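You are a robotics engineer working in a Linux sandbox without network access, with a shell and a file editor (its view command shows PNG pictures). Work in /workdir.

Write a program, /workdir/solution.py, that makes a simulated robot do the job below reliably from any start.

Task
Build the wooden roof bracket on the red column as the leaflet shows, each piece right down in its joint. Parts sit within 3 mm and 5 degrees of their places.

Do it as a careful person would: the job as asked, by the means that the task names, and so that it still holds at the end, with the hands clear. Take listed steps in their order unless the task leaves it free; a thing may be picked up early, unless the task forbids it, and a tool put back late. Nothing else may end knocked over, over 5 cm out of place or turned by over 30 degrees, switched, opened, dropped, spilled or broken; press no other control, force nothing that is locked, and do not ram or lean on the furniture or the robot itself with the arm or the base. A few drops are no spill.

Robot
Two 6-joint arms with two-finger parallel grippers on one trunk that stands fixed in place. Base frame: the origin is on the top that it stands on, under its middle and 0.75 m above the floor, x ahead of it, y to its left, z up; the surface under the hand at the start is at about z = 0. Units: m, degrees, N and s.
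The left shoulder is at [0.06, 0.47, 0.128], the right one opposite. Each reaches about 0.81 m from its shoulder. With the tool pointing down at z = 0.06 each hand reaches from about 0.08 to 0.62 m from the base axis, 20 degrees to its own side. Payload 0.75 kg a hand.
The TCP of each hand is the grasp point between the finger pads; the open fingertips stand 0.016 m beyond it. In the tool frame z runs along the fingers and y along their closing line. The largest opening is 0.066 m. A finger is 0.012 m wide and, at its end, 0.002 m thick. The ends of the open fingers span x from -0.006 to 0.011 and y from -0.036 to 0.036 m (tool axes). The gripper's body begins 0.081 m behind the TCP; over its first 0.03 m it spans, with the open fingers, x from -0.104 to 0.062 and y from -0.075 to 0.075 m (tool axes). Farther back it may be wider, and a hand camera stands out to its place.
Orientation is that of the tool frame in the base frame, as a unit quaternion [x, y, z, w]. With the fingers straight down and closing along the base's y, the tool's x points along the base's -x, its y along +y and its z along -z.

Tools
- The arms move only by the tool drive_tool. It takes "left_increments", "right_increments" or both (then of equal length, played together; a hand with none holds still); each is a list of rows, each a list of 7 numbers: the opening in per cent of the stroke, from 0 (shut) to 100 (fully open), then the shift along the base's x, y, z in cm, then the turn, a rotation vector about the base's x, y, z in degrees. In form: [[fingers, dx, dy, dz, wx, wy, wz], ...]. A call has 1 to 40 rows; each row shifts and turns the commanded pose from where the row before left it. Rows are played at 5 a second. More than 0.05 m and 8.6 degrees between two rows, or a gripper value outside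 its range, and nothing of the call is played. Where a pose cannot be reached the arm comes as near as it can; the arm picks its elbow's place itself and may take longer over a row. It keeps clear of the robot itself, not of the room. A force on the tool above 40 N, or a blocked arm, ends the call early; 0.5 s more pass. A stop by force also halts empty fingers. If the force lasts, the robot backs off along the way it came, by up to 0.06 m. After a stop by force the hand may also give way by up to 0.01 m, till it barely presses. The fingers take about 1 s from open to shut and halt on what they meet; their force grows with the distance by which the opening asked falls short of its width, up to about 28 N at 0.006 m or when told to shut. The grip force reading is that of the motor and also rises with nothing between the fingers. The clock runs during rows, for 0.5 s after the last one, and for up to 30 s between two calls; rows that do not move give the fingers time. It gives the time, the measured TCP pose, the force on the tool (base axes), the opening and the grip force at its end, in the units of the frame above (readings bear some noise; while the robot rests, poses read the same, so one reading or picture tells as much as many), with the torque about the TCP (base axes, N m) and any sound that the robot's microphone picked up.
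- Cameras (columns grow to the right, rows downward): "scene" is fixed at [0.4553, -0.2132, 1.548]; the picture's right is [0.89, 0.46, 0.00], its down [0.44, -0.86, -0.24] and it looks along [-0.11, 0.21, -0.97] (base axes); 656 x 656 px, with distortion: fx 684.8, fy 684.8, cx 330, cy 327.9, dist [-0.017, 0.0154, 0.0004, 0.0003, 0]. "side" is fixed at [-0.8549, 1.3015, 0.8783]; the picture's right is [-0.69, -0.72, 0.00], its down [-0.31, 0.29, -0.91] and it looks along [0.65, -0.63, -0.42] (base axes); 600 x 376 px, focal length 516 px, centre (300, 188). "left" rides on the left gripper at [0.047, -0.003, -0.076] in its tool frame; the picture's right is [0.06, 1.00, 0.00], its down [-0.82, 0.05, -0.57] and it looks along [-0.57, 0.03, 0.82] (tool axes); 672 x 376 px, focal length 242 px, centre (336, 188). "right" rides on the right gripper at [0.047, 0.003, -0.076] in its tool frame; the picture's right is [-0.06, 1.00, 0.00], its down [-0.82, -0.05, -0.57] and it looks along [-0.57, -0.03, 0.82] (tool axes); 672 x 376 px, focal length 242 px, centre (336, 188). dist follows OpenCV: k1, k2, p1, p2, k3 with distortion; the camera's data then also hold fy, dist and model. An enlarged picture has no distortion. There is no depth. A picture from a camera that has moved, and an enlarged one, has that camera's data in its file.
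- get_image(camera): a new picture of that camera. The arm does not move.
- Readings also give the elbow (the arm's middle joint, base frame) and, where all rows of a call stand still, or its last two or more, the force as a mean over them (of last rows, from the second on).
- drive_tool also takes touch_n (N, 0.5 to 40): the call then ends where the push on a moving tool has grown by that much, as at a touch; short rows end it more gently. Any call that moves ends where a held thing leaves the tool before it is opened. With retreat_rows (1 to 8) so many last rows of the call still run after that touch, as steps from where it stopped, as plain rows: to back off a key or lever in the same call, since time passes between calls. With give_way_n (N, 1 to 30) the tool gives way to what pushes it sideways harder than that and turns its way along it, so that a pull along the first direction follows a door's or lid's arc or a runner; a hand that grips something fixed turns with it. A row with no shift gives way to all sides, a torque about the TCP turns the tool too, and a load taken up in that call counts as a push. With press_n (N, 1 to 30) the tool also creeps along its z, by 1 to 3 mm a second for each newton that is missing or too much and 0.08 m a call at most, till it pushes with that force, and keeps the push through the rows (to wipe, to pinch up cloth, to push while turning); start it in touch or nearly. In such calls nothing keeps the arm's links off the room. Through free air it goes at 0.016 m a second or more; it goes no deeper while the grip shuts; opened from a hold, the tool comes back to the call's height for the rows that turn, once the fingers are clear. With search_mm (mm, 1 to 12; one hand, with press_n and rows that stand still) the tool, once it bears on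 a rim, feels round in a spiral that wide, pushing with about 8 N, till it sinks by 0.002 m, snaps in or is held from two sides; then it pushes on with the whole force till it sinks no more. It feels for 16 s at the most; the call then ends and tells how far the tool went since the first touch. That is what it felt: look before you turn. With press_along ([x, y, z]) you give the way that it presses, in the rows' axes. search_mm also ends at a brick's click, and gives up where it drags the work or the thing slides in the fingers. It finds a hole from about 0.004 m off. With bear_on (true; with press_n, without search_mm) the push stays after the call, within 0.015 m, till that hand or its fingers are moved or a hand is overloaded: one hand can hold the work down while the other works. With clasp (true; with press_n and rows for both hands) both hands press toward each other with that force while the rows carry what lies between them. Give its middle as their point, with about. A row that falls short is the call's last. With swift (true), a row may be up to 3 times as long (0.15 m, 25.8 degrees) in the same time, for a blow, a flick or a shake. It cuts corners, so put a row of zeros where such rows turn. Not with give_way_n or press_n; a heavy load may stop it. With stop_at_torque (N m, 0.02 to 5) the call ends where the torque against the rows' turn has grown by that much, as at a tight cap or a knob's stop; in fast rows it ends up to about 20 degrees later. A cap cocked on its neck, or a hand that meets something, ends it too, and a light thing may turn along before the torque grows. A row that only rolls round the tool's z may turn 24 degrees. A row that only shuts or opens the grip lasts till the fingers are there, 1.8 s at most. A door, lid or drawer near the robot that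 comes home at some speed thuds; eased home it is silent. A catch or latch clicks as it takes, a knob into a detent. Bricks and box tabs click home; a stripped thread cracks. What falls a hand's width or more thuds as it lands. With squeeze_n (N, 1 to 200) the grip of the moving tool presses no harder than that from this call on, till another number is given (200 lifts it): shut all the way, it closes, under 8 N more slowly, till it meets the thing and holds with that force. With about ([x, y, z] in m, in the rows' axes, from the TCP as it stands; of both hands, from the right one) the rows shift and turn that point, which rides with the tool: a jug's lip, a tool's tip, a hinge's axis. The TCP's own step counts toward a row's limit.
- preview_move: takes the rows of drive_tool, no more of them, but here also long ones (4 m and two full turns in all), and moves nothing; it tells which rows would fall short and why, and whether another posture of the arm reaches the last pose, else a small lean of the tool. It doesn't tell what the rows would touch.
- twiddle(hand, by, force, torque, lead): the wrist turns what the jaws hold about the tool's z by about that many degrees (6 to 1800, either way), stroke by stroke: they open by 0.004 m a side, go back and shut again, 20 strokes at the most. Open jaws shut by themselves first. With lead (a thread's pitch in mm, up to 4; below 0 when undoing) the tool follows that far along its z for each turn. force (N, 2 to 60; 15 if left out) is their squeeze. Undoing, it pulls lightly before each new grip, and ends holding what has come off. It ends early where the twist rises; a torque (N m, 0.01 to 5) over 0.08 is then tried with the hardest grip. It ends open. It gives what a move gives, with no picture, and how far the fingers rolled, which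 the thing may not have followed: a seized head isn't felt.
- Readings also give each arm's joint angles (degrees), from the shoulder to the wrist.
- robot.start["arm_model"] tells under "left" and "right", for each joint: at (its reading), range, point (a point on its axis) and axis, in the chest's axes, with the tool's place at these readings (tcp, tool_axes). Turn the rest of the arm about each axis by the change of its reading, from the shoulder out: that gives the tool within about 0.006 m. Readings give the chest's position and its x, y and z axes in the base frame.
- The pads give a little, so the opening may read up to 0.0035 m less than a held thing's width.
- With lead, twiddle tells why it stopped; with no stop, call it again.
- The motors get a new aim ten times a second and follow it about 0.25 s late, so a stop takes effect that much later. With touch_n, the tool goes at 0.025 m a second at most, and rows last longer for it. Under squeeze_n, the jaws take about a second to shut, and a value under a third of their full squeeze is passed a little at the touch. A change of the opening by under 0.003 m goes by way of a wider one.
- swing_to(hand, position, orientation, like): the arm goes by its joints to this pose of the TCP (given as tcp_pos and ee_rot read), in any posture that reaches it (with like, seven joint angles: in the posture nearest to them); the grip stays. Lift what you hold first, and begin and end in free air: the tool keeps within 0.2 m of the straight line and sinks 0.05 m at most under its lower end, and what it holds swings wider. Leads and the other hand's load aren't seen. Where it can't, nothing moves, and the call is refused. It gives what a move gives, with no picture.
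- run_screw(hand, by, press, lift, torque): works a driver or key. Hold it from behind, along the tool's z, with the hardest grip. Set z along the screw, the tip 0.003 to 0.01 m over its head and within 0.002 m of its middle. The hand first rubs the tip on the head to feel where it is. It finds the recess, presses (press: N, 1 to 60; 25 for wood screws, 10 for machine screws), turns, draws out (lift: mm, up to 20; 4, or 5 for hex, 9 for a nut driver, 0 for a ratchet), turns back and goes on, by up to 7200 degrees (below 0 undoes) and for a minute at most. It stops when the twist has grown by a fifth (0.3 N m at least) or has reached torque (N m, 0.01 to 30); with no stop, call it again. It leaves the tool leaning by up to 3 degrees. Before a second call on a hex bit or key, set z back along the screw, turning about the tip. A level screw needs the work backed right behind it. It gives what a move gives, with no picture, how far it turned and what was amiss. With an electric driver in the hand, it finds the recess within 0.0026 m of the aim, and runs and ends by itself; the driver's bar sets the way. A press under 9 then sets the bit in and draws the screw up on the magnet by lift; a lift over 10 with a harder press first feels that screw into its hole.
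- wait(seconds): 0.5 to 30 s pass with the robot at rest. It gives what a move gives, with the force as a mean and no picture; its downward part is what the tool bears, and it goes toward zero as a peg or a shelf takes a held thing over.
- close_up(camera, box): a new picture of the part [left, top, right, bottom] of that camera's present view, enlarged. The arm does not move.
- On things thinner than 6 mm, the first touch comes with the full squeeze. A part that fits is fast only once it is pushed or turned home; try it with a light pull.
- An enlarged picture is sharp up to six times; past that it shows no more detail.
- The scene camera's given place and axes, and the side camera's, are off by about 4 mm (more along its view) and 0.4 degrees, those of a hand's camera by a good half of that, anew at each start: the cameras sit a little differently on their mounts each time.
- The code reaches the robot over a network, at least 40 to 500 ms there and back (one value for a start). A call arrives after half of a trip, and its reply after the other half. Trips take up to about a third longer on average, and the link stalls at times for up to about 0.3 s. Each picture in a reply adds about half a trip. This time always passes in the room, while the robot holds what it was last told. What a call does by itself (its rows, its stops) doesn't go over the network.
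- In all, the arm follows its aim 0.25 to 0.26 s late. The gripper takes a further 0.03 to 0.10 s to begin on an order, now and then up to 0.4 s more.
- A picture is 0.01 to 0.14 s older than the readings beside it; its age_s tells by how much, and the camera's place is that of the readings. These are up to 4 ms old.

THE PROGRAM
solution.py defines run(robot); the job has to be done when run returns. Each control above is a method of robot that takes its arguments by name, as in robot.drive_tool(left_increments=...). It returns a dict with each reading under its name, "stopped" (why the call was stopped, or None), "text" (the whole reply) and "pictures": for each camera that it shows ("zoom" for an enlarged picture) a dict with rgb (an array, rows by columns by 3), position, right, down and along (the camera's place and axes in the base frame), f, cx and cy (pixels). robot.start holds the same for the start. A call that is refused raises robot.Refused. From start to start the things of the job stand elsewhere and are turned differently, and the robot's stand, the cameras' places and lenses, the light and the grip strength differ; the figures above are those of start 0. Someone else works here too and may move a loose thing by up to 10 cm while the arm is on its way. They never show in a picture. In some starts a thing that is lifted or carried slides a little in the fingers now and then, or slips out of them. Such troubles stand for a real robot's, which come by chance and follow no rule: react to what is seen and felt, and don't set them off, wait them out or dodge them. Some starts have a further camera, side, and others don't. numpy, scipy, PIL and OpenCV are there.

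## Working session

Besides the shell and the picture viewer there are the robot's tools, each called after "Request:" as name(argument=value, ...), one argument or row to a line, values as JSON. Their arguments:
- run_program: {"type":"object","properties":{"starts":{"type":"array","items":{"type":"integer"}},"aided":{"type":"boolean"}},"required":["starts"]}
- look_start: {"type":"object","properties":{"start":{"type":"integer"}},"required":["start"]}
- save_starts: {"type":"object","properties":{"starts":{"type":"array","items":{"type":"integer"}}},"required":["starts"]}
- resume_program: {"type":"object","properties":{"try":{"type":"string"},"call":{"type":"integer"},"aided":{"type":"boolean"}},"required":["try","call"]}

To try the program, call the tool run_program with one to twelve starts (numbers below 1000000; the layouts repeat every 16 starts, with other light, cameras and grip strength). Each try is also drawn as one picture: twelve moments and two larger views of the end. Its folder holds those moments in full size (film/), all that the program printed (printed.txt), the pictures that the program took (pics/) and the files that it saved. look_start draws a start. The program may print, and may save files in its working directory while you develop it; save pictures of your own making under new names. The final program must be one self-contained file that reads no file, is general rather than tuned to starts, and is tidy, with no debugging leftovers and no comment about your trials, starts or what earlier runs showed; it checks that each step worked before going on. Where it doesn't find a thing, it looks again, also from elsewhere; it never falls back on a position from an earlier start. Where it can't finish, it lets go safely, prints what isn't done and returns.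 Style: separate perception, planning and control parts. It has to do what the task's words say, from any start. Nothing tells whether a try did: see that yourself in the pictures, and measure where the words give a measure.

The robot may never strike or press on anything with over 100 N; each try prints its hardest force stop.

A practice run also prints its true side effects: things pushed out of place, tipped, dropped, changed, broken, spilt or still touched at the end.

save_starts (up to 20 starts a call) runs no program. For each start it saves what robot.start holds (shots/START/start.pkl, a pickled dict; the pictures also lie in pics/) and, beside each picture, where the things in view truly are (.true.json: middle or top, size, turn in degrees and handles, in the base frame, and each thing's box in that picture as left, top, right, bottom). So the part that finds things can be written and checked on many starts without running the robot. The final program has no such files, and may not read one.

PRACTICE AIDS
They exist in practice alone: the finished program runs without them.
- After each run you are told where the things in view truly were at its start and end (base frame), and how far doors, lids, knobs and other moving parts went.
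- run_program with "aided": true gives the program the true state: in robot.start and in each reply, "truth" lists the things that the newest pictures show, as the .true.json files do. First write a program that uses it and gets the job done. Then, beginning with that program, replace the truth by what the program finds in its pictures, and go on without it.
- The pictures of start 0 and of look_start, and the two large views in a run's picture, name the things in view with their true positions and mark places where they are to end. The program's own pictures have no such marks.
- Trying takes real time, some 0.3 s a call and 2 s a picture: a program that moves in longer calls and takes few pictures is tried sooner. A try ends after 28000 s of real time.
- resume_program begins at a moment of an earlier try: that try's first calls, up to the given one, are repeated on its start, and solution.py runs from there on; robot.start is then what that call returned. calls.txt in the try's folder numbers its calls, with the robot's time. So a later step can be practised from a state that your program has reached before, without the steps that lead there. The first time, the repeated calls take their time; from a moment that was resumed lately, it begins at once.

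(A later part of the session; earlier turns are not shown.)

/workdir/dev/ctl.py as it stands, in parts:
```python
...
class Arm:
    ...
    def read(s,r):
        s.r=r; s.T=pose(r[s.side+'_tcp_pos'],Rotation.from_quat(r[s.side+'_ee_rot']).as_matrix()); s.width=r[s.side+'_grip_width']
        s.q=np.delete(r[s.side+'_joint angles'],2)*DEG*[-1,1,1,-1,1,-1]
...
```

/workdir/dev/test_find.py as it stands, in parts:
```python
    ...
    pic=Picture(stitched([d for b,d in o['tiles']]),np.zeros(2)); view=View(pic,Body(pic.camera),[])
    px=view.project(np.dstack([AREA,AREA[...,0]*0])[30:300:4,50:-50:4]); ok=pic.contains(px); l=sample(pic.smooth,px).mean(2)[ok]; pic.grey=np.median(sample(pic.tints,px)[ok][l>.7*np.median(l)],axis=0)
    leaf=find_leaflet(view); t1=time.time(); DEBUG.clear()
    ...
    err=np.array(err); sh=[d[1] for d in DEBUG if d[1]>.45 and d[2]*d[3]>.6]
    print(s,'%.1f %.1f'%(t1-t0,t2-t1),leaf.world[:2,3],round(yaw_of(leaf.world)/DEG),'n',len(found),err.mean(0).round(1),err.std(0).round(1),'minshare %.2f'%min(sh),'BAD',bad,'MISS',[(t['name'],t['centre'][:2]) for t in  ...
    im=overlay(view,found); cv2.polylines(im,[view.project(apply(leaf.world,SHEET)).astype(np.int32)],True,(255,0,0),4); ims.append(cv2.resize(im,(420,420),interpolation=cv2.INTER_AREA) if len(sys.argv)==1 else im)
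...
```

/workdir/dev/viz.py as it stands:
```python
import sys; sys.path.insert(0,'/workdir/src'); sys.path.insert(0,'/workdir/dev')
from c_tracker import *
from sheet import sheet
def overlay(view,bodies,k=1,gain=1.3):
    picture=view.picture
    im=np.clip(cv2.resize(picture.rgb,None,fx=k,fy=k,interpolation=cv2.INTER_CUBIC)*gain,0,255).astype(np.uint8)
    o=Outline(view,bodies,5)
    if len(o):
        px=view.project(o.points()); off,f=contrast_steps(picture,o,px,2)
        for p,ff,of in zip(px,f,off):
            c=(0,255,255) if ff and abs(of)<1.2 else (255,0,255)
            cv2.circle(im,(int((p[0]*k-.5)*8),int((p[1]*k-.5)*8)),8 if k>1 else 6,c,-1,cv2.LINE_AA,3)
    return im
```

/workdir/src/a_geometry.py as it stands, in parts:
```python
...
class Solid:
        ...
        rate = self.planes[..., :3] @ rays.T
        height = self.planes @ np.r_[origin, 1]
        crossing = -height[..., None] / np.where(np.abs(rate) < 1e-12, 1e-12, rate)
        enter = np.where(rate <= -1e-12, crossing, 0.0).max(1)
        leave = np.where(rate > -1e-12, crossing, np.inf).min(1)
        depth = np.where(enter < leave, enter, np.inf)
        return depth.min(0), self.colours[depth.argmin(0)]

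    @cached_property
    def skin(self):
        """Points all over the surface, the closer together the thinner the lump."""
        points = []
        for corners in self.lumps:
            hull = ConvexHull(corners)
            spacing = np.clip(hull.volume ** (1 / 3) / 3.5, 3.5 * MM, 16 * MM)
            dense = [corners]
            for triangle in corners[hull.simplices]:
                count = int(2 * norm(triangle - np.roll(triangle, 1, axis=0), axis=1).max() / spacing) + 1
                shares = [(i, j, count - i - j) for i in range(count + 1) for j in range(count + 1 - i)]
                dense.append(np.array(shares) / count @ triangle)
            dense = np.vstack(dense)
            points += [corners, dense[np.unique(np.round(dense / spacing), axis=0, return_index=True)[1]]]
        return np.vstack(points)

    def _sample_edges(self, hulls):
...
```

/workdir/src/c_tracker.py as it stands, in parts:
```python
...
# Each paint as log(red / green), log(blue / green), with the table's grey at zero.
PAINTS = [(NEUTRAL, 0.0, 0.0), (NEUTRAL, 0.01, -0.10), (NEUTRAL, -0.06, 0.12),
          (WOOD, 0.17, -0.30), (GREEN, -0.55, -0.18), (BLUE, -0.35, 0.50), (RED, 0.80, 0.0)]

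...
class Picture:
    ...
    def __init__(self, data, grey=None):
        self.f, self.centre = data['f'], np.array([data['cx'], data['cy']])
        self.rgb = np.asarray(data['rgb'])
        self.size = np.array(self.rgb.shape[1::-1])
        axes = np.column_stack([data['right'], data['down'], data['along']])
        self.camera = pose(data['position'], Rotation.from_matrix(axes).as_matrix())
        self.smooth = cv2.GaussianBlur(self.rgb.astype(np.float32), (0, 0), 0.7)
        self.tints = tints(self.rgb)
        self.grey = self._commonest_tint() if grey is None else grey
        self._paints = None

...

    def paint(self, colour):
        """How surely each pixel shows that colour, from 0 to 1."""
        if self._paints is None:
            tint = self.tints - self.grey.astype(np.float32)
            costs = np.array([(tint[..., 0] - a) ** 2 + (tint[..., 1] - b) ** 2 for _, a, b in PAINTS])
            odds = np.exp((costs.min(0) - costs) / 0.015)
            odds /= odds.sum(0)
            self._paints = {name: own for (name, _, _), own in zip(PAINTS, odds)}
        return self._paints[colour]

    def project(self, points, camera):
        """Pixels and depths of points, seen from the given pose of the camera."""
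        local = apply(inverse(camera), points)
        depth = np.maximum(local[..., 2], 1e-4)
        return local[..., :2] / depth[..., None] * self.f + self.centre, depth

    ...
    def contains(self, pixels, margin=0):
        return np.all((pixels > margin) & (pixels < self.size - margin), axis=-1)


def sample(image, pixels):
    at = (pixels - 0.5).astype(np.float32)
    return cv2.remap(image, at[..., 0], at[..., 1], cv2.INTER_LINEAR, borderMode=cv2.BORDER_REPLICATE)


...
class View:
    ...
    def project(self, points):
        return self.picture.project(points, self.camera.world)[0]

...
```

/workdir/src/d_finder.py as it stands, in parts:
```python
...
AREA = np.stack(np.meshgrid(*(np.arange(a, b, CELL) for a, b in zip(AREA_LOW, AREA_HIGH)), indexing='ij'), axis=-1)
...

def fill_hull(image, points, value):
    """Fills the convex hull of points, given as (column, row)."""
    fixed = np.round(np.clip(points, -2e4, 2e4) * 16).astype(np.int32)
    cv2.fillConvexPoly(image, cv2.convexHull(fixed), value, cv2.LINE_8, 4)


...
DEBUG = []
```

View /tmp/a.png

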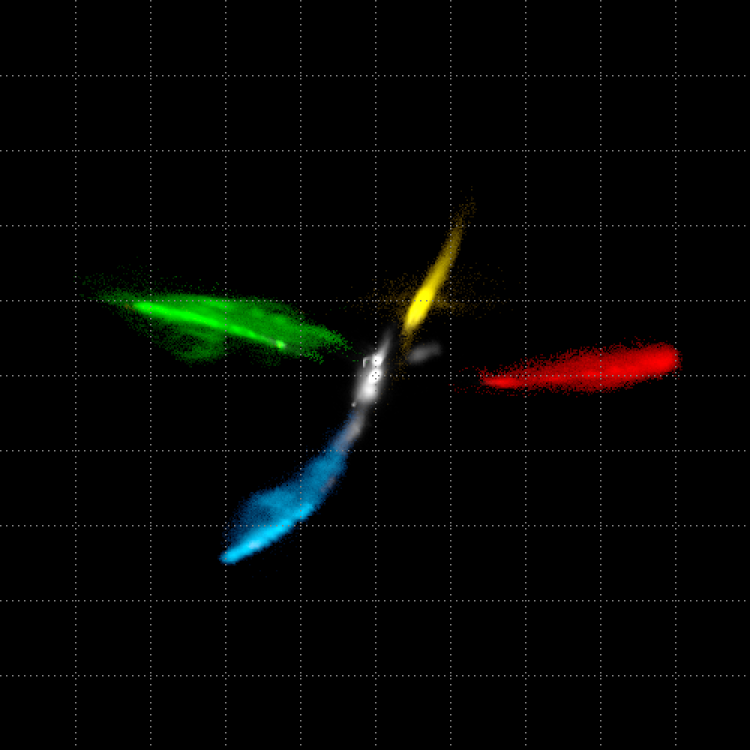

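```bash
cd /workdir; python3 - <<'EOF'
s=open('src/c_tracker.py').read()
s=s.replace('''PAINTS = [(NEUTRAL, 0.0, 0.0), (NEUTRAL, 0.01, -0.10), (NEUTRAL, -0.06, 0.12),
          (WOOD, 0.17, -0.30), (GREEN, -0.55, -0.18), (BLUE, -0.35, 0.50), (RED, 0.80, 0.0)]''','''PAINTS = [(NEUTRAL, 0.0, 0.0), (NEUTRAL, 0.01, -0.10), (NEUTRAL, -0.06, 0.14),
          (WOOD, 0.15, -0.22), (GREEN, -0.30, -0.11), (BLUE, -0.26, 0.36), (RED, 0.48, 0.0)]''').replace("/ 0.015)","/ 0.009)")
s=s.replace('''    def paint(self, colour):
        """How surely each pixel shows that colour, from 0 to 1."""
        if self._paints is None:
            tint = self.tints - self.grey.astype(np.float32)
            costs = np.array([(tint[..., 0] - a) ** 2 + (tint[..., 1] - b) ** 2 for _, a, b in PAINTS])
            odds = np.exp((costs.min(0) - costs) / 0.009)
            odds /= odds.sum(0)
            self._paints = {name: own for (name, _, _), own in zip(PAINTS, odds)}
        return self._paints[colour]
''','''    @cached_property
    def paints(self):
        """For each colour, how surely each pixel shows it, from 0 to 1."""
        tint = self.tints - self.grey.astype(np.float32)
        costs = np.array([(tint[..., 0] - a) ** 2 + (tint[..., 1] - b) ** 2 for _, a, b in PAINTS])
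        odds = np.exp(np.maximum(costs.min(0) - costs, -0.2) / 0.009)
        odds /= odds.sum(0)
        return {colour: own for (colour, _, _), own in zip(PAINTS, odds) if colour != NEUTRAL}
''')
a=s.index("        self.grey = self._commonest"); b=s.index("    @cached_property\n    def paints")
s=s[:a]+"        self.grey = np.zeros(2) if grey is None else grey\n\n"+s[b:]
import re
s=re.sub(r"picture\.paint\((\w+)\)",r"picture.paints[\1]",s)
open('src/c_tracker.py','w').write(s)
s=open('src/d_finder.py').read()
s=re.sub(r"picture\.paint\((\w+)\)",r"picture.paints[\1]",s)
s=s.replace('''def fill_hull(''','''def table_grey(view):
    """The tint that the table has in this camera."""
    points = np.dstack([AREA, np.zeros(AREA.shape[:2])])[30:270:2, 40:-40:2]
    pixels = view.project(points)
    inside = view.picture.contains(pixels)
    light, tint = sample(view.picture.smooth, pixels).mean(2)[inside], sample(view.picture.tints, pixels)[inside]
    return np.median(tint[light > 0.55 * np.percentile(light, 85)], axis=0)


def fill_hull(''')
open('src/d_finder.py','w').write(s)
s=open('dev/test_find.py').read()
a=s.index("    px=view.project(np.d"); b=s.index("    leaf=")
s=s[:a]+"    pic.grey=table_grey(view)\n"+s[b:]
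s=s.replace("""'minshare %.2f'%min(sh),""","""'minshare %.2f'%min(sh),'mincover %.2f'%min(d[2]*d[3] for d in DEBUG if d[1]>.45 and d[2]*d[3]>.6),""").replace("err.mean(0).round(1),err.std(0).round(1),","")
open('dev/test_find.py','w').write(s)
EOF
cd dev; python3 test_find.py
```

```text
23 3.0 5.2 [0.466 0.14 ] 0 n 14 minshare 0.65 mincover 0.89 BAD [] MISS [('long blue arm', [0.179, 0.682]), ('small block', [0.328, -0.335])] REJ [('large block', array([0.25, 1.  , 0.55]), array([0.559, 0.775])), ('small block', array([0.35, 1.  , 0.32]), array([0.289, 0.216])), ('short blue arm', array([0.36, 1.  , 0.53]), array([0.216, 0.668]))]
24 2.6 5.7 [0.48  0.156] 0 n 15 minshare 0.69 mincover 0.89 BAD [] MISS [('small block', [0.017, 0.089])] REJ [('short blue arm', array([0.11, 1.  , 0.27]), array([0.022, 0.733]))]
0 2.0 5.0 [0.516 0.132] 2 n 16 minshare 0.73 mincover 0.83 BAD [] MISS [] REJ []
1 2.8 5.1 [0.46  0.052] 0 n 16 minshare 0.53 mincover 0.76 BAD [] MISS [] REJ [('large block', array([0.1 , 1.  , 0.87]), array([0.573, 0.765]))]
10 2.4 4.3 [0.526 0.028] 0 n 16 minshare 0.63 mincover 0.79 BAD [] MISS [] REJ []
2 2.0 4.9 [ 0.518 -0.008] 0 n 16 minshare 0.72 mincover 0.88 BAD [] MISS [] REJ [('large block', array([0.07, 1.  , 0.73]), array([0.697, 0.758])), ('small block', array([0.13, 1.  , 0.48]), array([0.513, 0.788]))]
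27 2.0 4.5 [0.54 0.19] 2 n 16 minshare 0.74 mincover 0.92 BAD [] MISS [] REJ [('small block', array([0.19, 1.  , 0.79]), array([0.599, 0.819])), ('small block', array([0.29, 1.  , 0.36]), array([0.371, 0.248]))]
28 2.0 4.4 [0.532 0.032] 0 n 16 minshare 0.75 mincover 0.71 BAD [] MISS [] REJ []
29 2.0 4.4 [ 0.496 -0.01 ] 0 n 16 minshare 0.68 mincover 0.84 BAD [] MISS [] REJ [('large block', array([0.12, 1.  , 0.87]), array([0.689, 0.773]))]
3 1.9 4.6 [ 0.46  -0.022] -3 n 15 minshare 0.62 mincover 0.84 BAD [] MISS [('small block', [0.175, -0.551])] REJ [('large block', array([0.11, 0.98, 0.76]), array([0.611, 0.681])), ('small block', array([0.15, 1.  , 0.58]), array([0.518, 0.791]))]
4 2.0 4.4 [0.53  0.008] 1 n 16 minshare 0.71 mincover 0.85 BAD [] MISS [] REJ []
5 2.1 4.2 [ 0.516 -0.002] 2 n 16 minshare 0.66 mincover 0.84 BAD [] MISS [] REJ []
6 2.9 4.7 [ 0.532 -0.036] 0 n 14 minshare 0.66 mincover 0.87 BAD [] MISS [('large block', [0.282, -0.348]), ('small block', [0.209, -0.495])] REJ [('large block', array([0.06, 1.  , 0.67]), array([0.715, 0.765]))]
9 2.1 4.9 [0.522 0.064] -4 n 16 minshare 0.60 mincover 0.85 BAD [('short blue arm', 'blue beam', array([ 56.969, -28.811,   4.469]), 0)] MISS [('blue beam', [0.246, 0.61])] REJ [('large block', array([0.13, 0.57, 0.66]), array([0.517, 0.713]))]
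```

View /tmp/a.png

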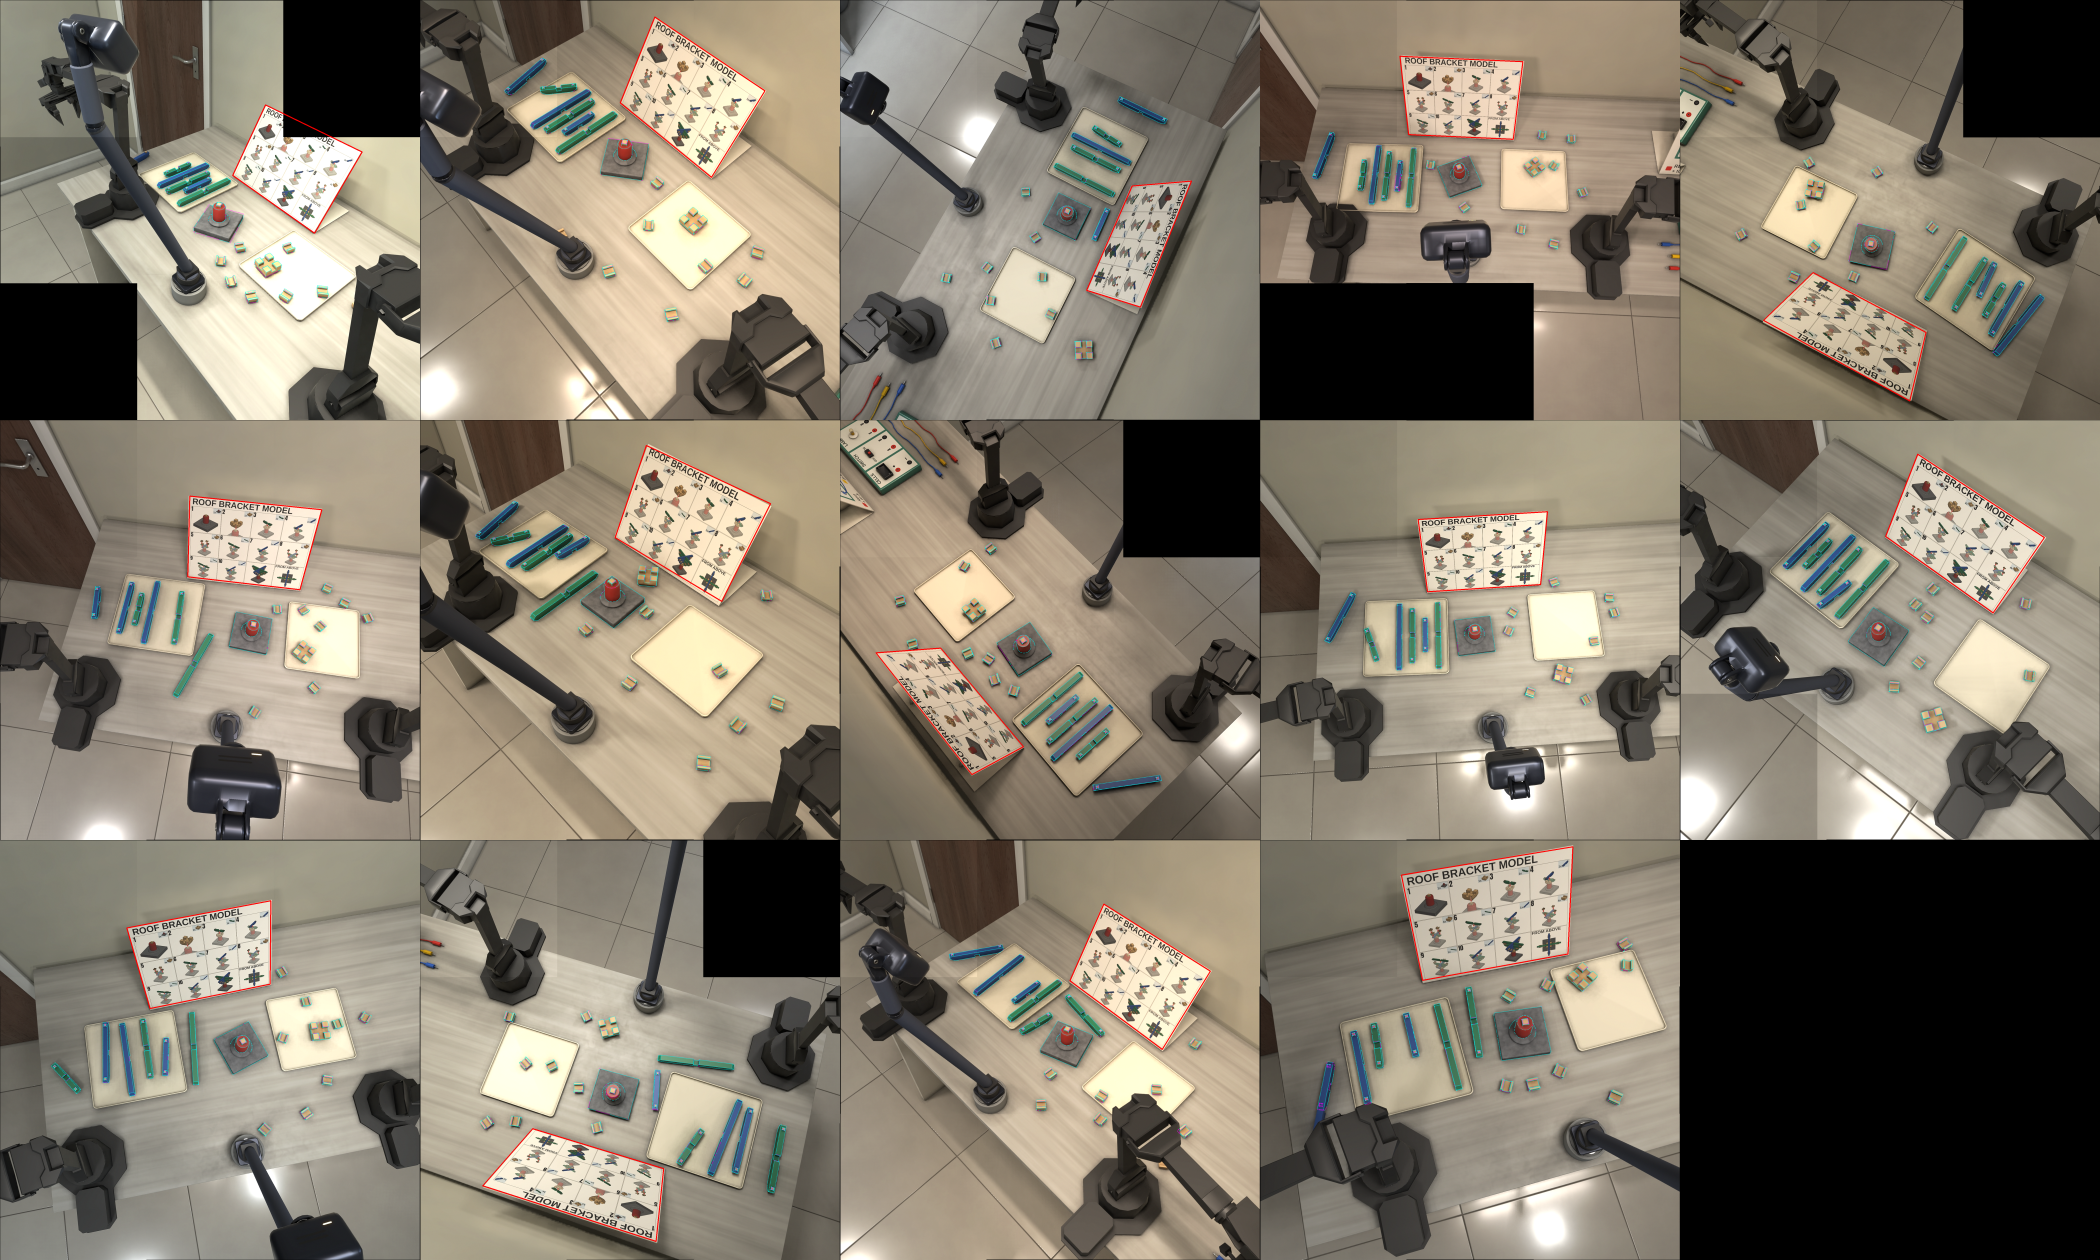

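```bash
cd /workdir; ls; wc -l src/*.py dev/*.py; cat src/a_geometry.py
```

```text
dev
pics
runs
shots
solution.py
src
start0
  221 src/a_geometry.py
  104 src/b_parts.py
  306 src/c_tracker.py
  167 src/d_finder.py
   64 src/e_kinematics.py
   59 dev/base.py
   45 dev/bundle.py
   51 dev/bundle2.py
   49 dev/ctl.py
   44 dev/fitfinger.py
   31 dev/fitgeo.py
   17 dev/motion.py
   34 dev/parts_param.py
    8 dev/sheet.py
   24 dev/test_find.py
   24 dev/tint.py
   13 dev/viz.py
 1261 total
"""Builds the wooden roof bracket on the red column.

Parts of this file:
  geometry    rigid motions, and solid models of the pieces and of the hand
  perception  finds the pieces in pictures and fits their models to the edges seen there
  planning    chooses arm, grasp, viewpoint and path, clear of everything known
  control     moves the arms, makes up for their friction, and works through the leaflet

Lengths are in metres and angles in radians, unless a name or a comment says otherwise.
"""
import itertools
from dataclasses import dataclass
from functools import cached_property

import cv2
import numpy as np
from scipy.linalg import block_diag
from scipy.spatial import ConvexHull
from scipy.spatial.transform import Rotation

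# =============================================================================================
# Geometry
# =============================================================================================

MM = 0.001
DEG = np.pi / 180
UP = np.array([0.0, 0.0, 1.0])
norm = np.linalg.norm


def rot_x(angle):
    c, s = np.cos(angle), np.sin(angle)
    return np.array([[1, 0, 0], [0, c, -s], [0, s, c]])


def rot_y(angle):
    c, s = np.cos(angle), np.sin(angle)
    return np.array([[c, 0, s], [0, 1, 0], [-s, 0, c]])


def rot_z(angle):
    c, s = np.cos(angle), np.sin(angle)
    return np.array([[c, -s, 0], [s, c, 0], [0, 0, 1]])


def to_matrix(turn):
    return cv2.Rodrigues(np.asarray(turn, float))[0]


def to_turn(matrix):
    return Rotation.from_matrix(matrix).as_rotvec()


def pose(place=(0, 0, 0), axes=None):
    result = np.eye(4)
    result[:3, 3] = place
    if axes is not None:
        result[:3, :3] = axes
    return result


def inverse(frame):
    return pose(-frame[:3, :3].T @ frame[:3, 3], frame[:3, :3].T)


def apply(frame, points):
    return np.asarray(points) @ frame[:3, :3].T + frame[:3, 3]


def shifted(frame, shift):
    return pose(frame[:3, 3] + shift, frame[:3, :3])


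def nudged(frame, step):
    """The frame after a shift step[:3] and a turn step[3:], both in its own axes."""
    return frame @ pose(step[:3], to_matrix(step[3:]))


def step_between(first, second):
    """The step for which nudged(first, step) is second."""
    between = inverse(first) @ second
    return np.r_[between[:3, 3], to_turn(between[:3, :3])]


def blend(first, second, share):
    return nudged(first, step_between(first, second) * share)


def yaw_of(frame):
    return np.arctan2(frame[1, 0], frame[0, 0])


def tilt_of(frame):
    return np.arccos(np.clip(frame[2, 2], -1, 1))


def wrap(angle, period=2 * np.pi):
    return (angle + period / 2) % period - period / 2


def unit(vectors):
    return vectors / np.maximum(norm(vectors, axis=-1, keepdims=True), 1e-12)


NEUTRAL, WOOD, GREEN, BLUE, RED, STONE, BLACK = range(7)


class Solid:
    """A union of convex lumps, each of one colour, with points sampled along its edges."""

    def __init__(self, lumps, spacing=0.7 * MM):
        self.lumps = [np.asarray(corners, float) for corners, _ in lumps]
        self.colours = np.array([colour for _, colour in lumps])
        hulls = [ConvexHull(corners) for corners in self.lumps]
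        planes = [np.unique(np.round(hull.equations, 7), axis=0) for hull in hulls]
        self.planes = np.tile([0.0, 0.0, 0.0, -1.0], (len(planes), max(map(len, planes)), 1))
        for padded, own in zip(self.planes, planes):
            padded[:len(own)] = own
        self.corners = np.vstack(self.lumps)
        self.low, self.high = self.corners.min(0), self.corners.max(0)
        self.middle = (self.low + self.high) / 2
        self.radius = norm(self.corners - self.middle, axis=1).max()
        self.spacing = spacing
        if spacing:
            self._sample_edges(hulls)

    def gap(self, points):
        """About how far each point is outside the solid; negative inside."""
        return (self.planes[..., :3] @ points.T + self.planes[..., 3:]).max(1).min(0)

    def cast(self, origin, rays):
        """For each ray: how many of its lengths lie before the solid, and the colour met."""
        rate = self.planes[..., :3] @ rays.T
        height = self.planes @ np.r_[origin, 1]
        crossing = -height[..., None] / np.where(np.abs(rate) < 1e-12, 1e-12, rate)
        enter = np.where(rate <= -1e-12, crossing, 0.0).max(1)
        leave = np.where(rate > -1e-12, crossing, np.inf).min(1)
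        depth = np.where(enter < leave, enter, np.inf)
        return depth.min(0), self.colours[depth.argmin(0)]

    @cached_property
    def skin(self):
        """Points all over the surface, the closer together the thinner the lump."""
        points = []
        for corners in self.lumps:
            hull = ConvexHull(corners)
            spacing = np.clip(hull.volume ** (1 / 3) / 3.5, 3.5 * MM, 16 * MM)
            dense = [corners]
            for triangle in corners[hull.simplices]:
                count = int(2 * norm(triangle - np.roll(triangle, 1, axis=0), axis=1).max() / spacing) + 1
                shares = [(i, j, count - i - j) for i in range(count + 1) for j in range(count + 1 - i)]
                dense.append(np.array(shares) / count @ triangle)
            dense = np.vstack(dense)
            points += [corners, dense[np.unique(np.round(dense / spacing), axis=0, return_index=True)[1]]]
        return np.vstack(points)

    def _sample_edges(self, hulls):
        rows = []
        for hull, colour in zip(hulls, self.colours):
            for facet, neighbours in enumerate(hull.neighbors):
                for corner, other in enumerate(neighbours):
                    faces = hull.equations[[facet, other], :3]
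                    if other < facet or faces[0] @ faces[1] > 0.9999:
                        continue
                    start, end = hull.points[np.delete(hull.simplices[facet], corner)]
                    count = max(1, int(norm(end - start) / self.spacing))
                    points = start + np.outer((np.arange(count) + 0.5) / count, end - start)
                    common = np.r_[unit(end - start), faces.ravel(), colour, len(rows)]
                    rows.append(np.c_[points, np.tile(common, (count, 1)), np.arange(count)])
        rows = np.vstack(rows)
        points, first, second = rows[:, :3], rows[:, 6:9], rows[:, 9:12]
        cosine = np.sum(first * second, axis=1, keepdims=True)
        outside = np.ones(len(rows), bool)
        for this, that in ((first, second), (second, first)):
            over_face = points + 2e-5 * this - 2e-4 * unit(that - cosine * this)
            past_edge = points - 1e-5 * this + 2e-4 * unit(that - cosine * this)
            outside &= (self.gap(over_face) > 0) & (self.gap(past_edge) > 0)
        rows = rows[outside]
        self.points, self.tangents = rows[:, :3], rows[:, 3:6]
        self.faces = rows[:, 6:12].reshape(-1, 2, 3)
        self.edge_colours, self.edge_ids, self.edge_ranks = rows[:, 12:].astype(int).T


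class Body:
    """A frame, perhaps carried by another and perhaps with a shape."""

    def __init__(self, local, solid=None, carrier=None):
        self.local, self.solid, self.carrier = local.copy(), solid, carrier

    @property
    def world(self):
        return self.local if self.carrier is None else self.carrier.world @ self.local

    @property
    def middle(self):
        return apply(self.world, self.solid.middle)

    def chain(self):
        return [self] + (self.carrier.chain() if self.carrier else [])

    def hand_to(self, carrier):
        """Changes the carrier and keeps the pose."""
        self.local = self.world if carrier is None else inverse(carrier.world) @ self.world
        self.carrier = carrier


def square(side, z, x=0.0):
    return [(x + i * side / 2, j * side / 2, z) for i in (-1, 1) for j in (-1, 1)]


def ring(radius, z, count=32):
    angles = np.arange(count) * 2 * np.pi / count
    return [(radius * np.cos(angle), radius * np.sin(angle), z) for angle in angles]


def box(xs, ys, zs):
    return list(itertools.product(xs, ys, zs))


def solid_from_mm(lumps, **options):
    return Solid([(np.array(corners) * MM, colour) for corners, colour in lumps], **options)
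```

```bash
cd /workdir; cat src/b_parts.py; cat src/e_kinematics.py
```

```text
from a_geometry import *

# ---------------------------------------------------------------------------------------------
# The pieces, in millimetres: origin in the middle of the underside, x along the slot or the bar
# ---------------------------------------------------------------------------------------------

HALF_SLOT, CHAMFER = 8.4, 1.35


def peg(side, low, high, x=0.0):
    return square(side, low, x) + square(side, high - 1.25, x) + square(side - 2.5, high, x), WOOD


def small_block():
    lumps = [(square(21, 0) + square(28, 8) + square(28, 12), WOOD)]
    for y in (-1, 1):
        lumps.append((box((-14, 14), (y * HALF_SLOT, y * 14), (12, 20 - CHAMFER))
                      + box((-14, 14), (y * (HALF_SLOT + CHAMFER), y * 14), [20]), WOOD))
    return solid_from_mm(lumps)


def large_block():
    lumps = [(square(42, 0) + square(56, 14) + square(56, 21), WOOD)]
    wide, narrow = np.array([HALF_SLOT, 28]), np.array([HALF_SLOT + CHAMFER, 28])
    for x, y in itertools.product((-1, 1), repeat=2):
        lumps.append((box(x * wide, y * wide, (21, 33 - CHAMFER)) + box(x * narrow, y * narrow, [33]), WOOD))
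    return solid_from_mm(lumps)


def bar(colour, half, pegs):
    """A green bar is notched from above, a blue one from below."""
    if pegs:
        profile = [(half - 26, 0), (half - 15, 2), (half - 6, 6.5), (half, 13), (half, 22)]
    else:
        profile = [(half - 12, 0), (half, 9), (half, 14), (half - 8, 22)]
    if colour == GREEN:
        profile += [(HALF_SLOT, 0), (HALF_SLOT, 22 - CHAMFER), (HALF_SLOT + CHAMFER, 22)]
    else:
        profile += [(HALF_SLOT + CHAMFER, 0), (HALF_SLOT, CHAMFER), (HALF_SLOT, 22)]
    sides = (-7.95, 7.95)
    lumps = [([(end * x, y, z) for x, z in profile for y in sides], colour) for end in (-1, 1)]
    lumps.append((box((-HALF_SLOT, HALF_SLOT), sides, (0, 11) if colour == GREEN else (11, 22)), colour))
    return solid_from_mm(lumps + [peg(8, 22, 28, end * (half - 11)) for end in (-1, 1) if pegs])


def column():
    return solid_from_mm([(square(128.6, 0) + square(128.6, 19.3), STONE),
                          (ring(35.3, 19.3) + ring(35.3, 26) + ring(24, 31.7), STONE),
                          (ring(22, 32) + ring(22, 79.2) + ring(19.45, 85), RED), peg(16, 85, 94)])


@dataclass(eq=False)
class Kind:
    name: str
    solid: Solid
    colour: int
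    symmetry: int        # in how many turns about its z it looks the same
    toppled: tuple       # the turns that lay it on its other faces

    def rests(self, toppled):
        """Its poses on a surface at z = 0, with its middle over the origin."""
        turns = (np.eye(3),) + (self.toppled if toppled else ())
        return [pose(np.r_[-(turn @ self.solid.middle)[:2], -(self.solid.corners @ turn[2]).min()], turn)
                for turn in turns]


class Piece(Body):
    def __init__(self, kind, local):
        super().__init__(local, kind.solid)
        self.kind = kind


ROLLED = (rot_x(90 * DEG), rot_x(180 * DEG))
COLUMN = Kind('column', column(), RED, 4, ())
LARGE = Kind('large block', large_block(), WOOD, 4, ROLLED + (rot_x(63.4 * DEG),))
SMALL = Kind('small block', small_block(), WOOD, 2, ROLLED + (rot_x(66.4 * DEG), rot_y(90 * DEG), rot_y(66.4 * DEG)))
BARS = [[Kind(name.format(word), bar(colour, half, pegs), colour, 2, ROLLED)
         for word, colour in (('green', GREEN), ('blue', BLUE))]
        for name, half, pegs in (('short {} arm', 62, True), ('long {} arm', 100, True), ('{} beam', 122, False))]

# The leaflet is an A3 sheet that leans back; its origin is in the middle of its lower edge.
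SHEET = np.array([(0, 210, 0), (0, -210, 0), (148, -210, 257), (148, 210, 257)]) * MM
LEAFLET = Solid([(np.vstack([SHEET, SHEET[:2] + [185 * MM, 0, 0]]), NEUTRAL)], spacing=None)


# ---------------------------------------------------------------------------------------------
# The hand, in millimetres and the tool's axes; a finger's origin is on its pad
# ---------------------------------------------------------------------------------------------

def finger_tip(side):
    return box((-1.3, 8.6), (0, side * 1.7), [15.2]) + box((-11.8, 14.6), (side * 2.8, side * 15), [-14.8])


def finger(side):
    root = box((-11.8, 14.6), (0, side * 15), [-14.8]) + box((-23, 28), (0, side * 22), (-40, -54))
    return solid_from_mm([(finger_tip(side), BLACK), (root, BLACK),
                          (box((-19, 21), (0, side * 22), (-54, -80)), BLACK)], spacing=None)


def palm():
    return solid_from_mm([(box((-28, 28), (-75, 75), (-79, -108)), BLACK),
                          (box((20, 63), (-13, 13), (-70, -100)), BLACK),
                          (box((-107, -92), (-25, 25), (-98, -128)) + box((-74, -25), (-25, 25), (-112, -146)), BLACK),
                          (box((-38, 38), (-36, 36), (-108, -228)), BLACK)], spacing=None)
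from c_tracker import *

# =============================================================================================
# Planning: the arms' kinematics
# =============================================================================================

SIDES = ('left', 'right')
WAIST, SHOULDER = 0, 1


def tool_pose(place, heading, lean=0.0):
    """The fingers point down, leaning towards the heading, with the camera behind them."""
    return pose(place, rot_z(heading) @ rot_y(np.pi - lean))


class Kinematics:
    """Six joints: waist, shoulder, elbow, forearm roll, wrist pitch and wrist roll."""

    def __init__(self, start, side):
        model = start['arm_model'][side]
        shoulder, elbow, wrist = np.array(model['point'])[[1, 3, 5]]
        self.shoulder = shoulder + start['chest position']
        self.lengths = norm([elbow - shoulder, wrist - elbow, model['tcp'] - wrist], axis=1)
        outward = np.cross(model['axis'][1], UP)
        self.crank = np.arctan2((elbow - shoulder) @ outward, (elbow - shoulder) @ UP) - model['at'][1] * DEG
        self.limits = np.delete(model['range'], 2, axis=0) * DEG + [5 * DEG, -5 * DEG]
        self.limits[2, 0] = self.crank + 15 * DEG
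        self.limits[4, 0] = 12 * DEG

    def frames(self, joints):
        """The frames of upper arm, forearm and tool, each with z along it."""
        waist = rot_z(joints[0])
        upper = pose(self.shoulder, waist @ rot_y(joints[1] + self.crank))
        fore = pose(self.shoulder + upper[:3, 2] * self.lengths[0], waist @ rot_y(joints[1] + joints[2]))
        axes = fore[:3, :3] @ rot_z(joints[3]) @ rot_y(joints[4]) @ rot_z(joints[5])
        return upper, fore, pose(fore[:3, 3] + fore[:3, 2] * self.lengths[1] + axes[:, 2] * self.lengths[2], axes)

    def tool(self, joints):
        return self.frames(joints)[2]

    def joints(self, tool):
        """The joint angles that come nearest to this pose of the tool."""
        upper, fore, hand = self.lengths
        wrist = tool[:3, 3] - tool[:3, 2] * hand - self.shoulder
        span = np.clip(norm(wrist), 0.05, upper + fore - 1e-6)
        waist, line = np.arctan2(wrist[1], wrist[0]), np.arctan2(norm(wrist[:2]), wrist[2])
        first = line - np.arccos((upper ** 2 + span ** 2 - fore ** 2) / (2 * upper * span))
        second = line + np.arccos((fore ** 2 + span ** 2 - upper ** 2) / (2 * fore * span))
        rest = (rot_z(waist) @ rot_y(second)).T @ tool[:3, :3]
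        return np.array([waist, first - self.crank, second - first + self.crank, np.arctan2(rest[1, 2], rest[0, 2]),
                         np.arccos(np.clip(rest[2, 2], -1, 1)), np.arctan2(rest[2, 1], -rest[2, 0])])

    def leeway(self, joints):
        """How far the joints are from their limits; negative if the pose is out of reach."""
        return min((joints - self.limits[:, 0]).min(), (self.limits[:, 1] - joints).min())

    def jacobian(self, joints, point):
        """Shift of a point on the tool, and the tool's turn, for each joint (base axes)."""
        upper, fore, tool = self.frames(joints)
        wrist = tool[:3, 3] - tool[:3, 2] * self.lengths[2]
        axes = np.array([UP, upper[:3, 1], upper[:3, 1], fore[:3, 2],
                         fore[:3, :3] @ rot_z(joints[3])[:, 1], tool[:3, 2]])
        pivots = np.array([self.shoulder, self.shoulder, fore[:3, 3], wrist, wrist, wrist])
        return np.c_[np.cross(axes, point - pivots), axes].T
```

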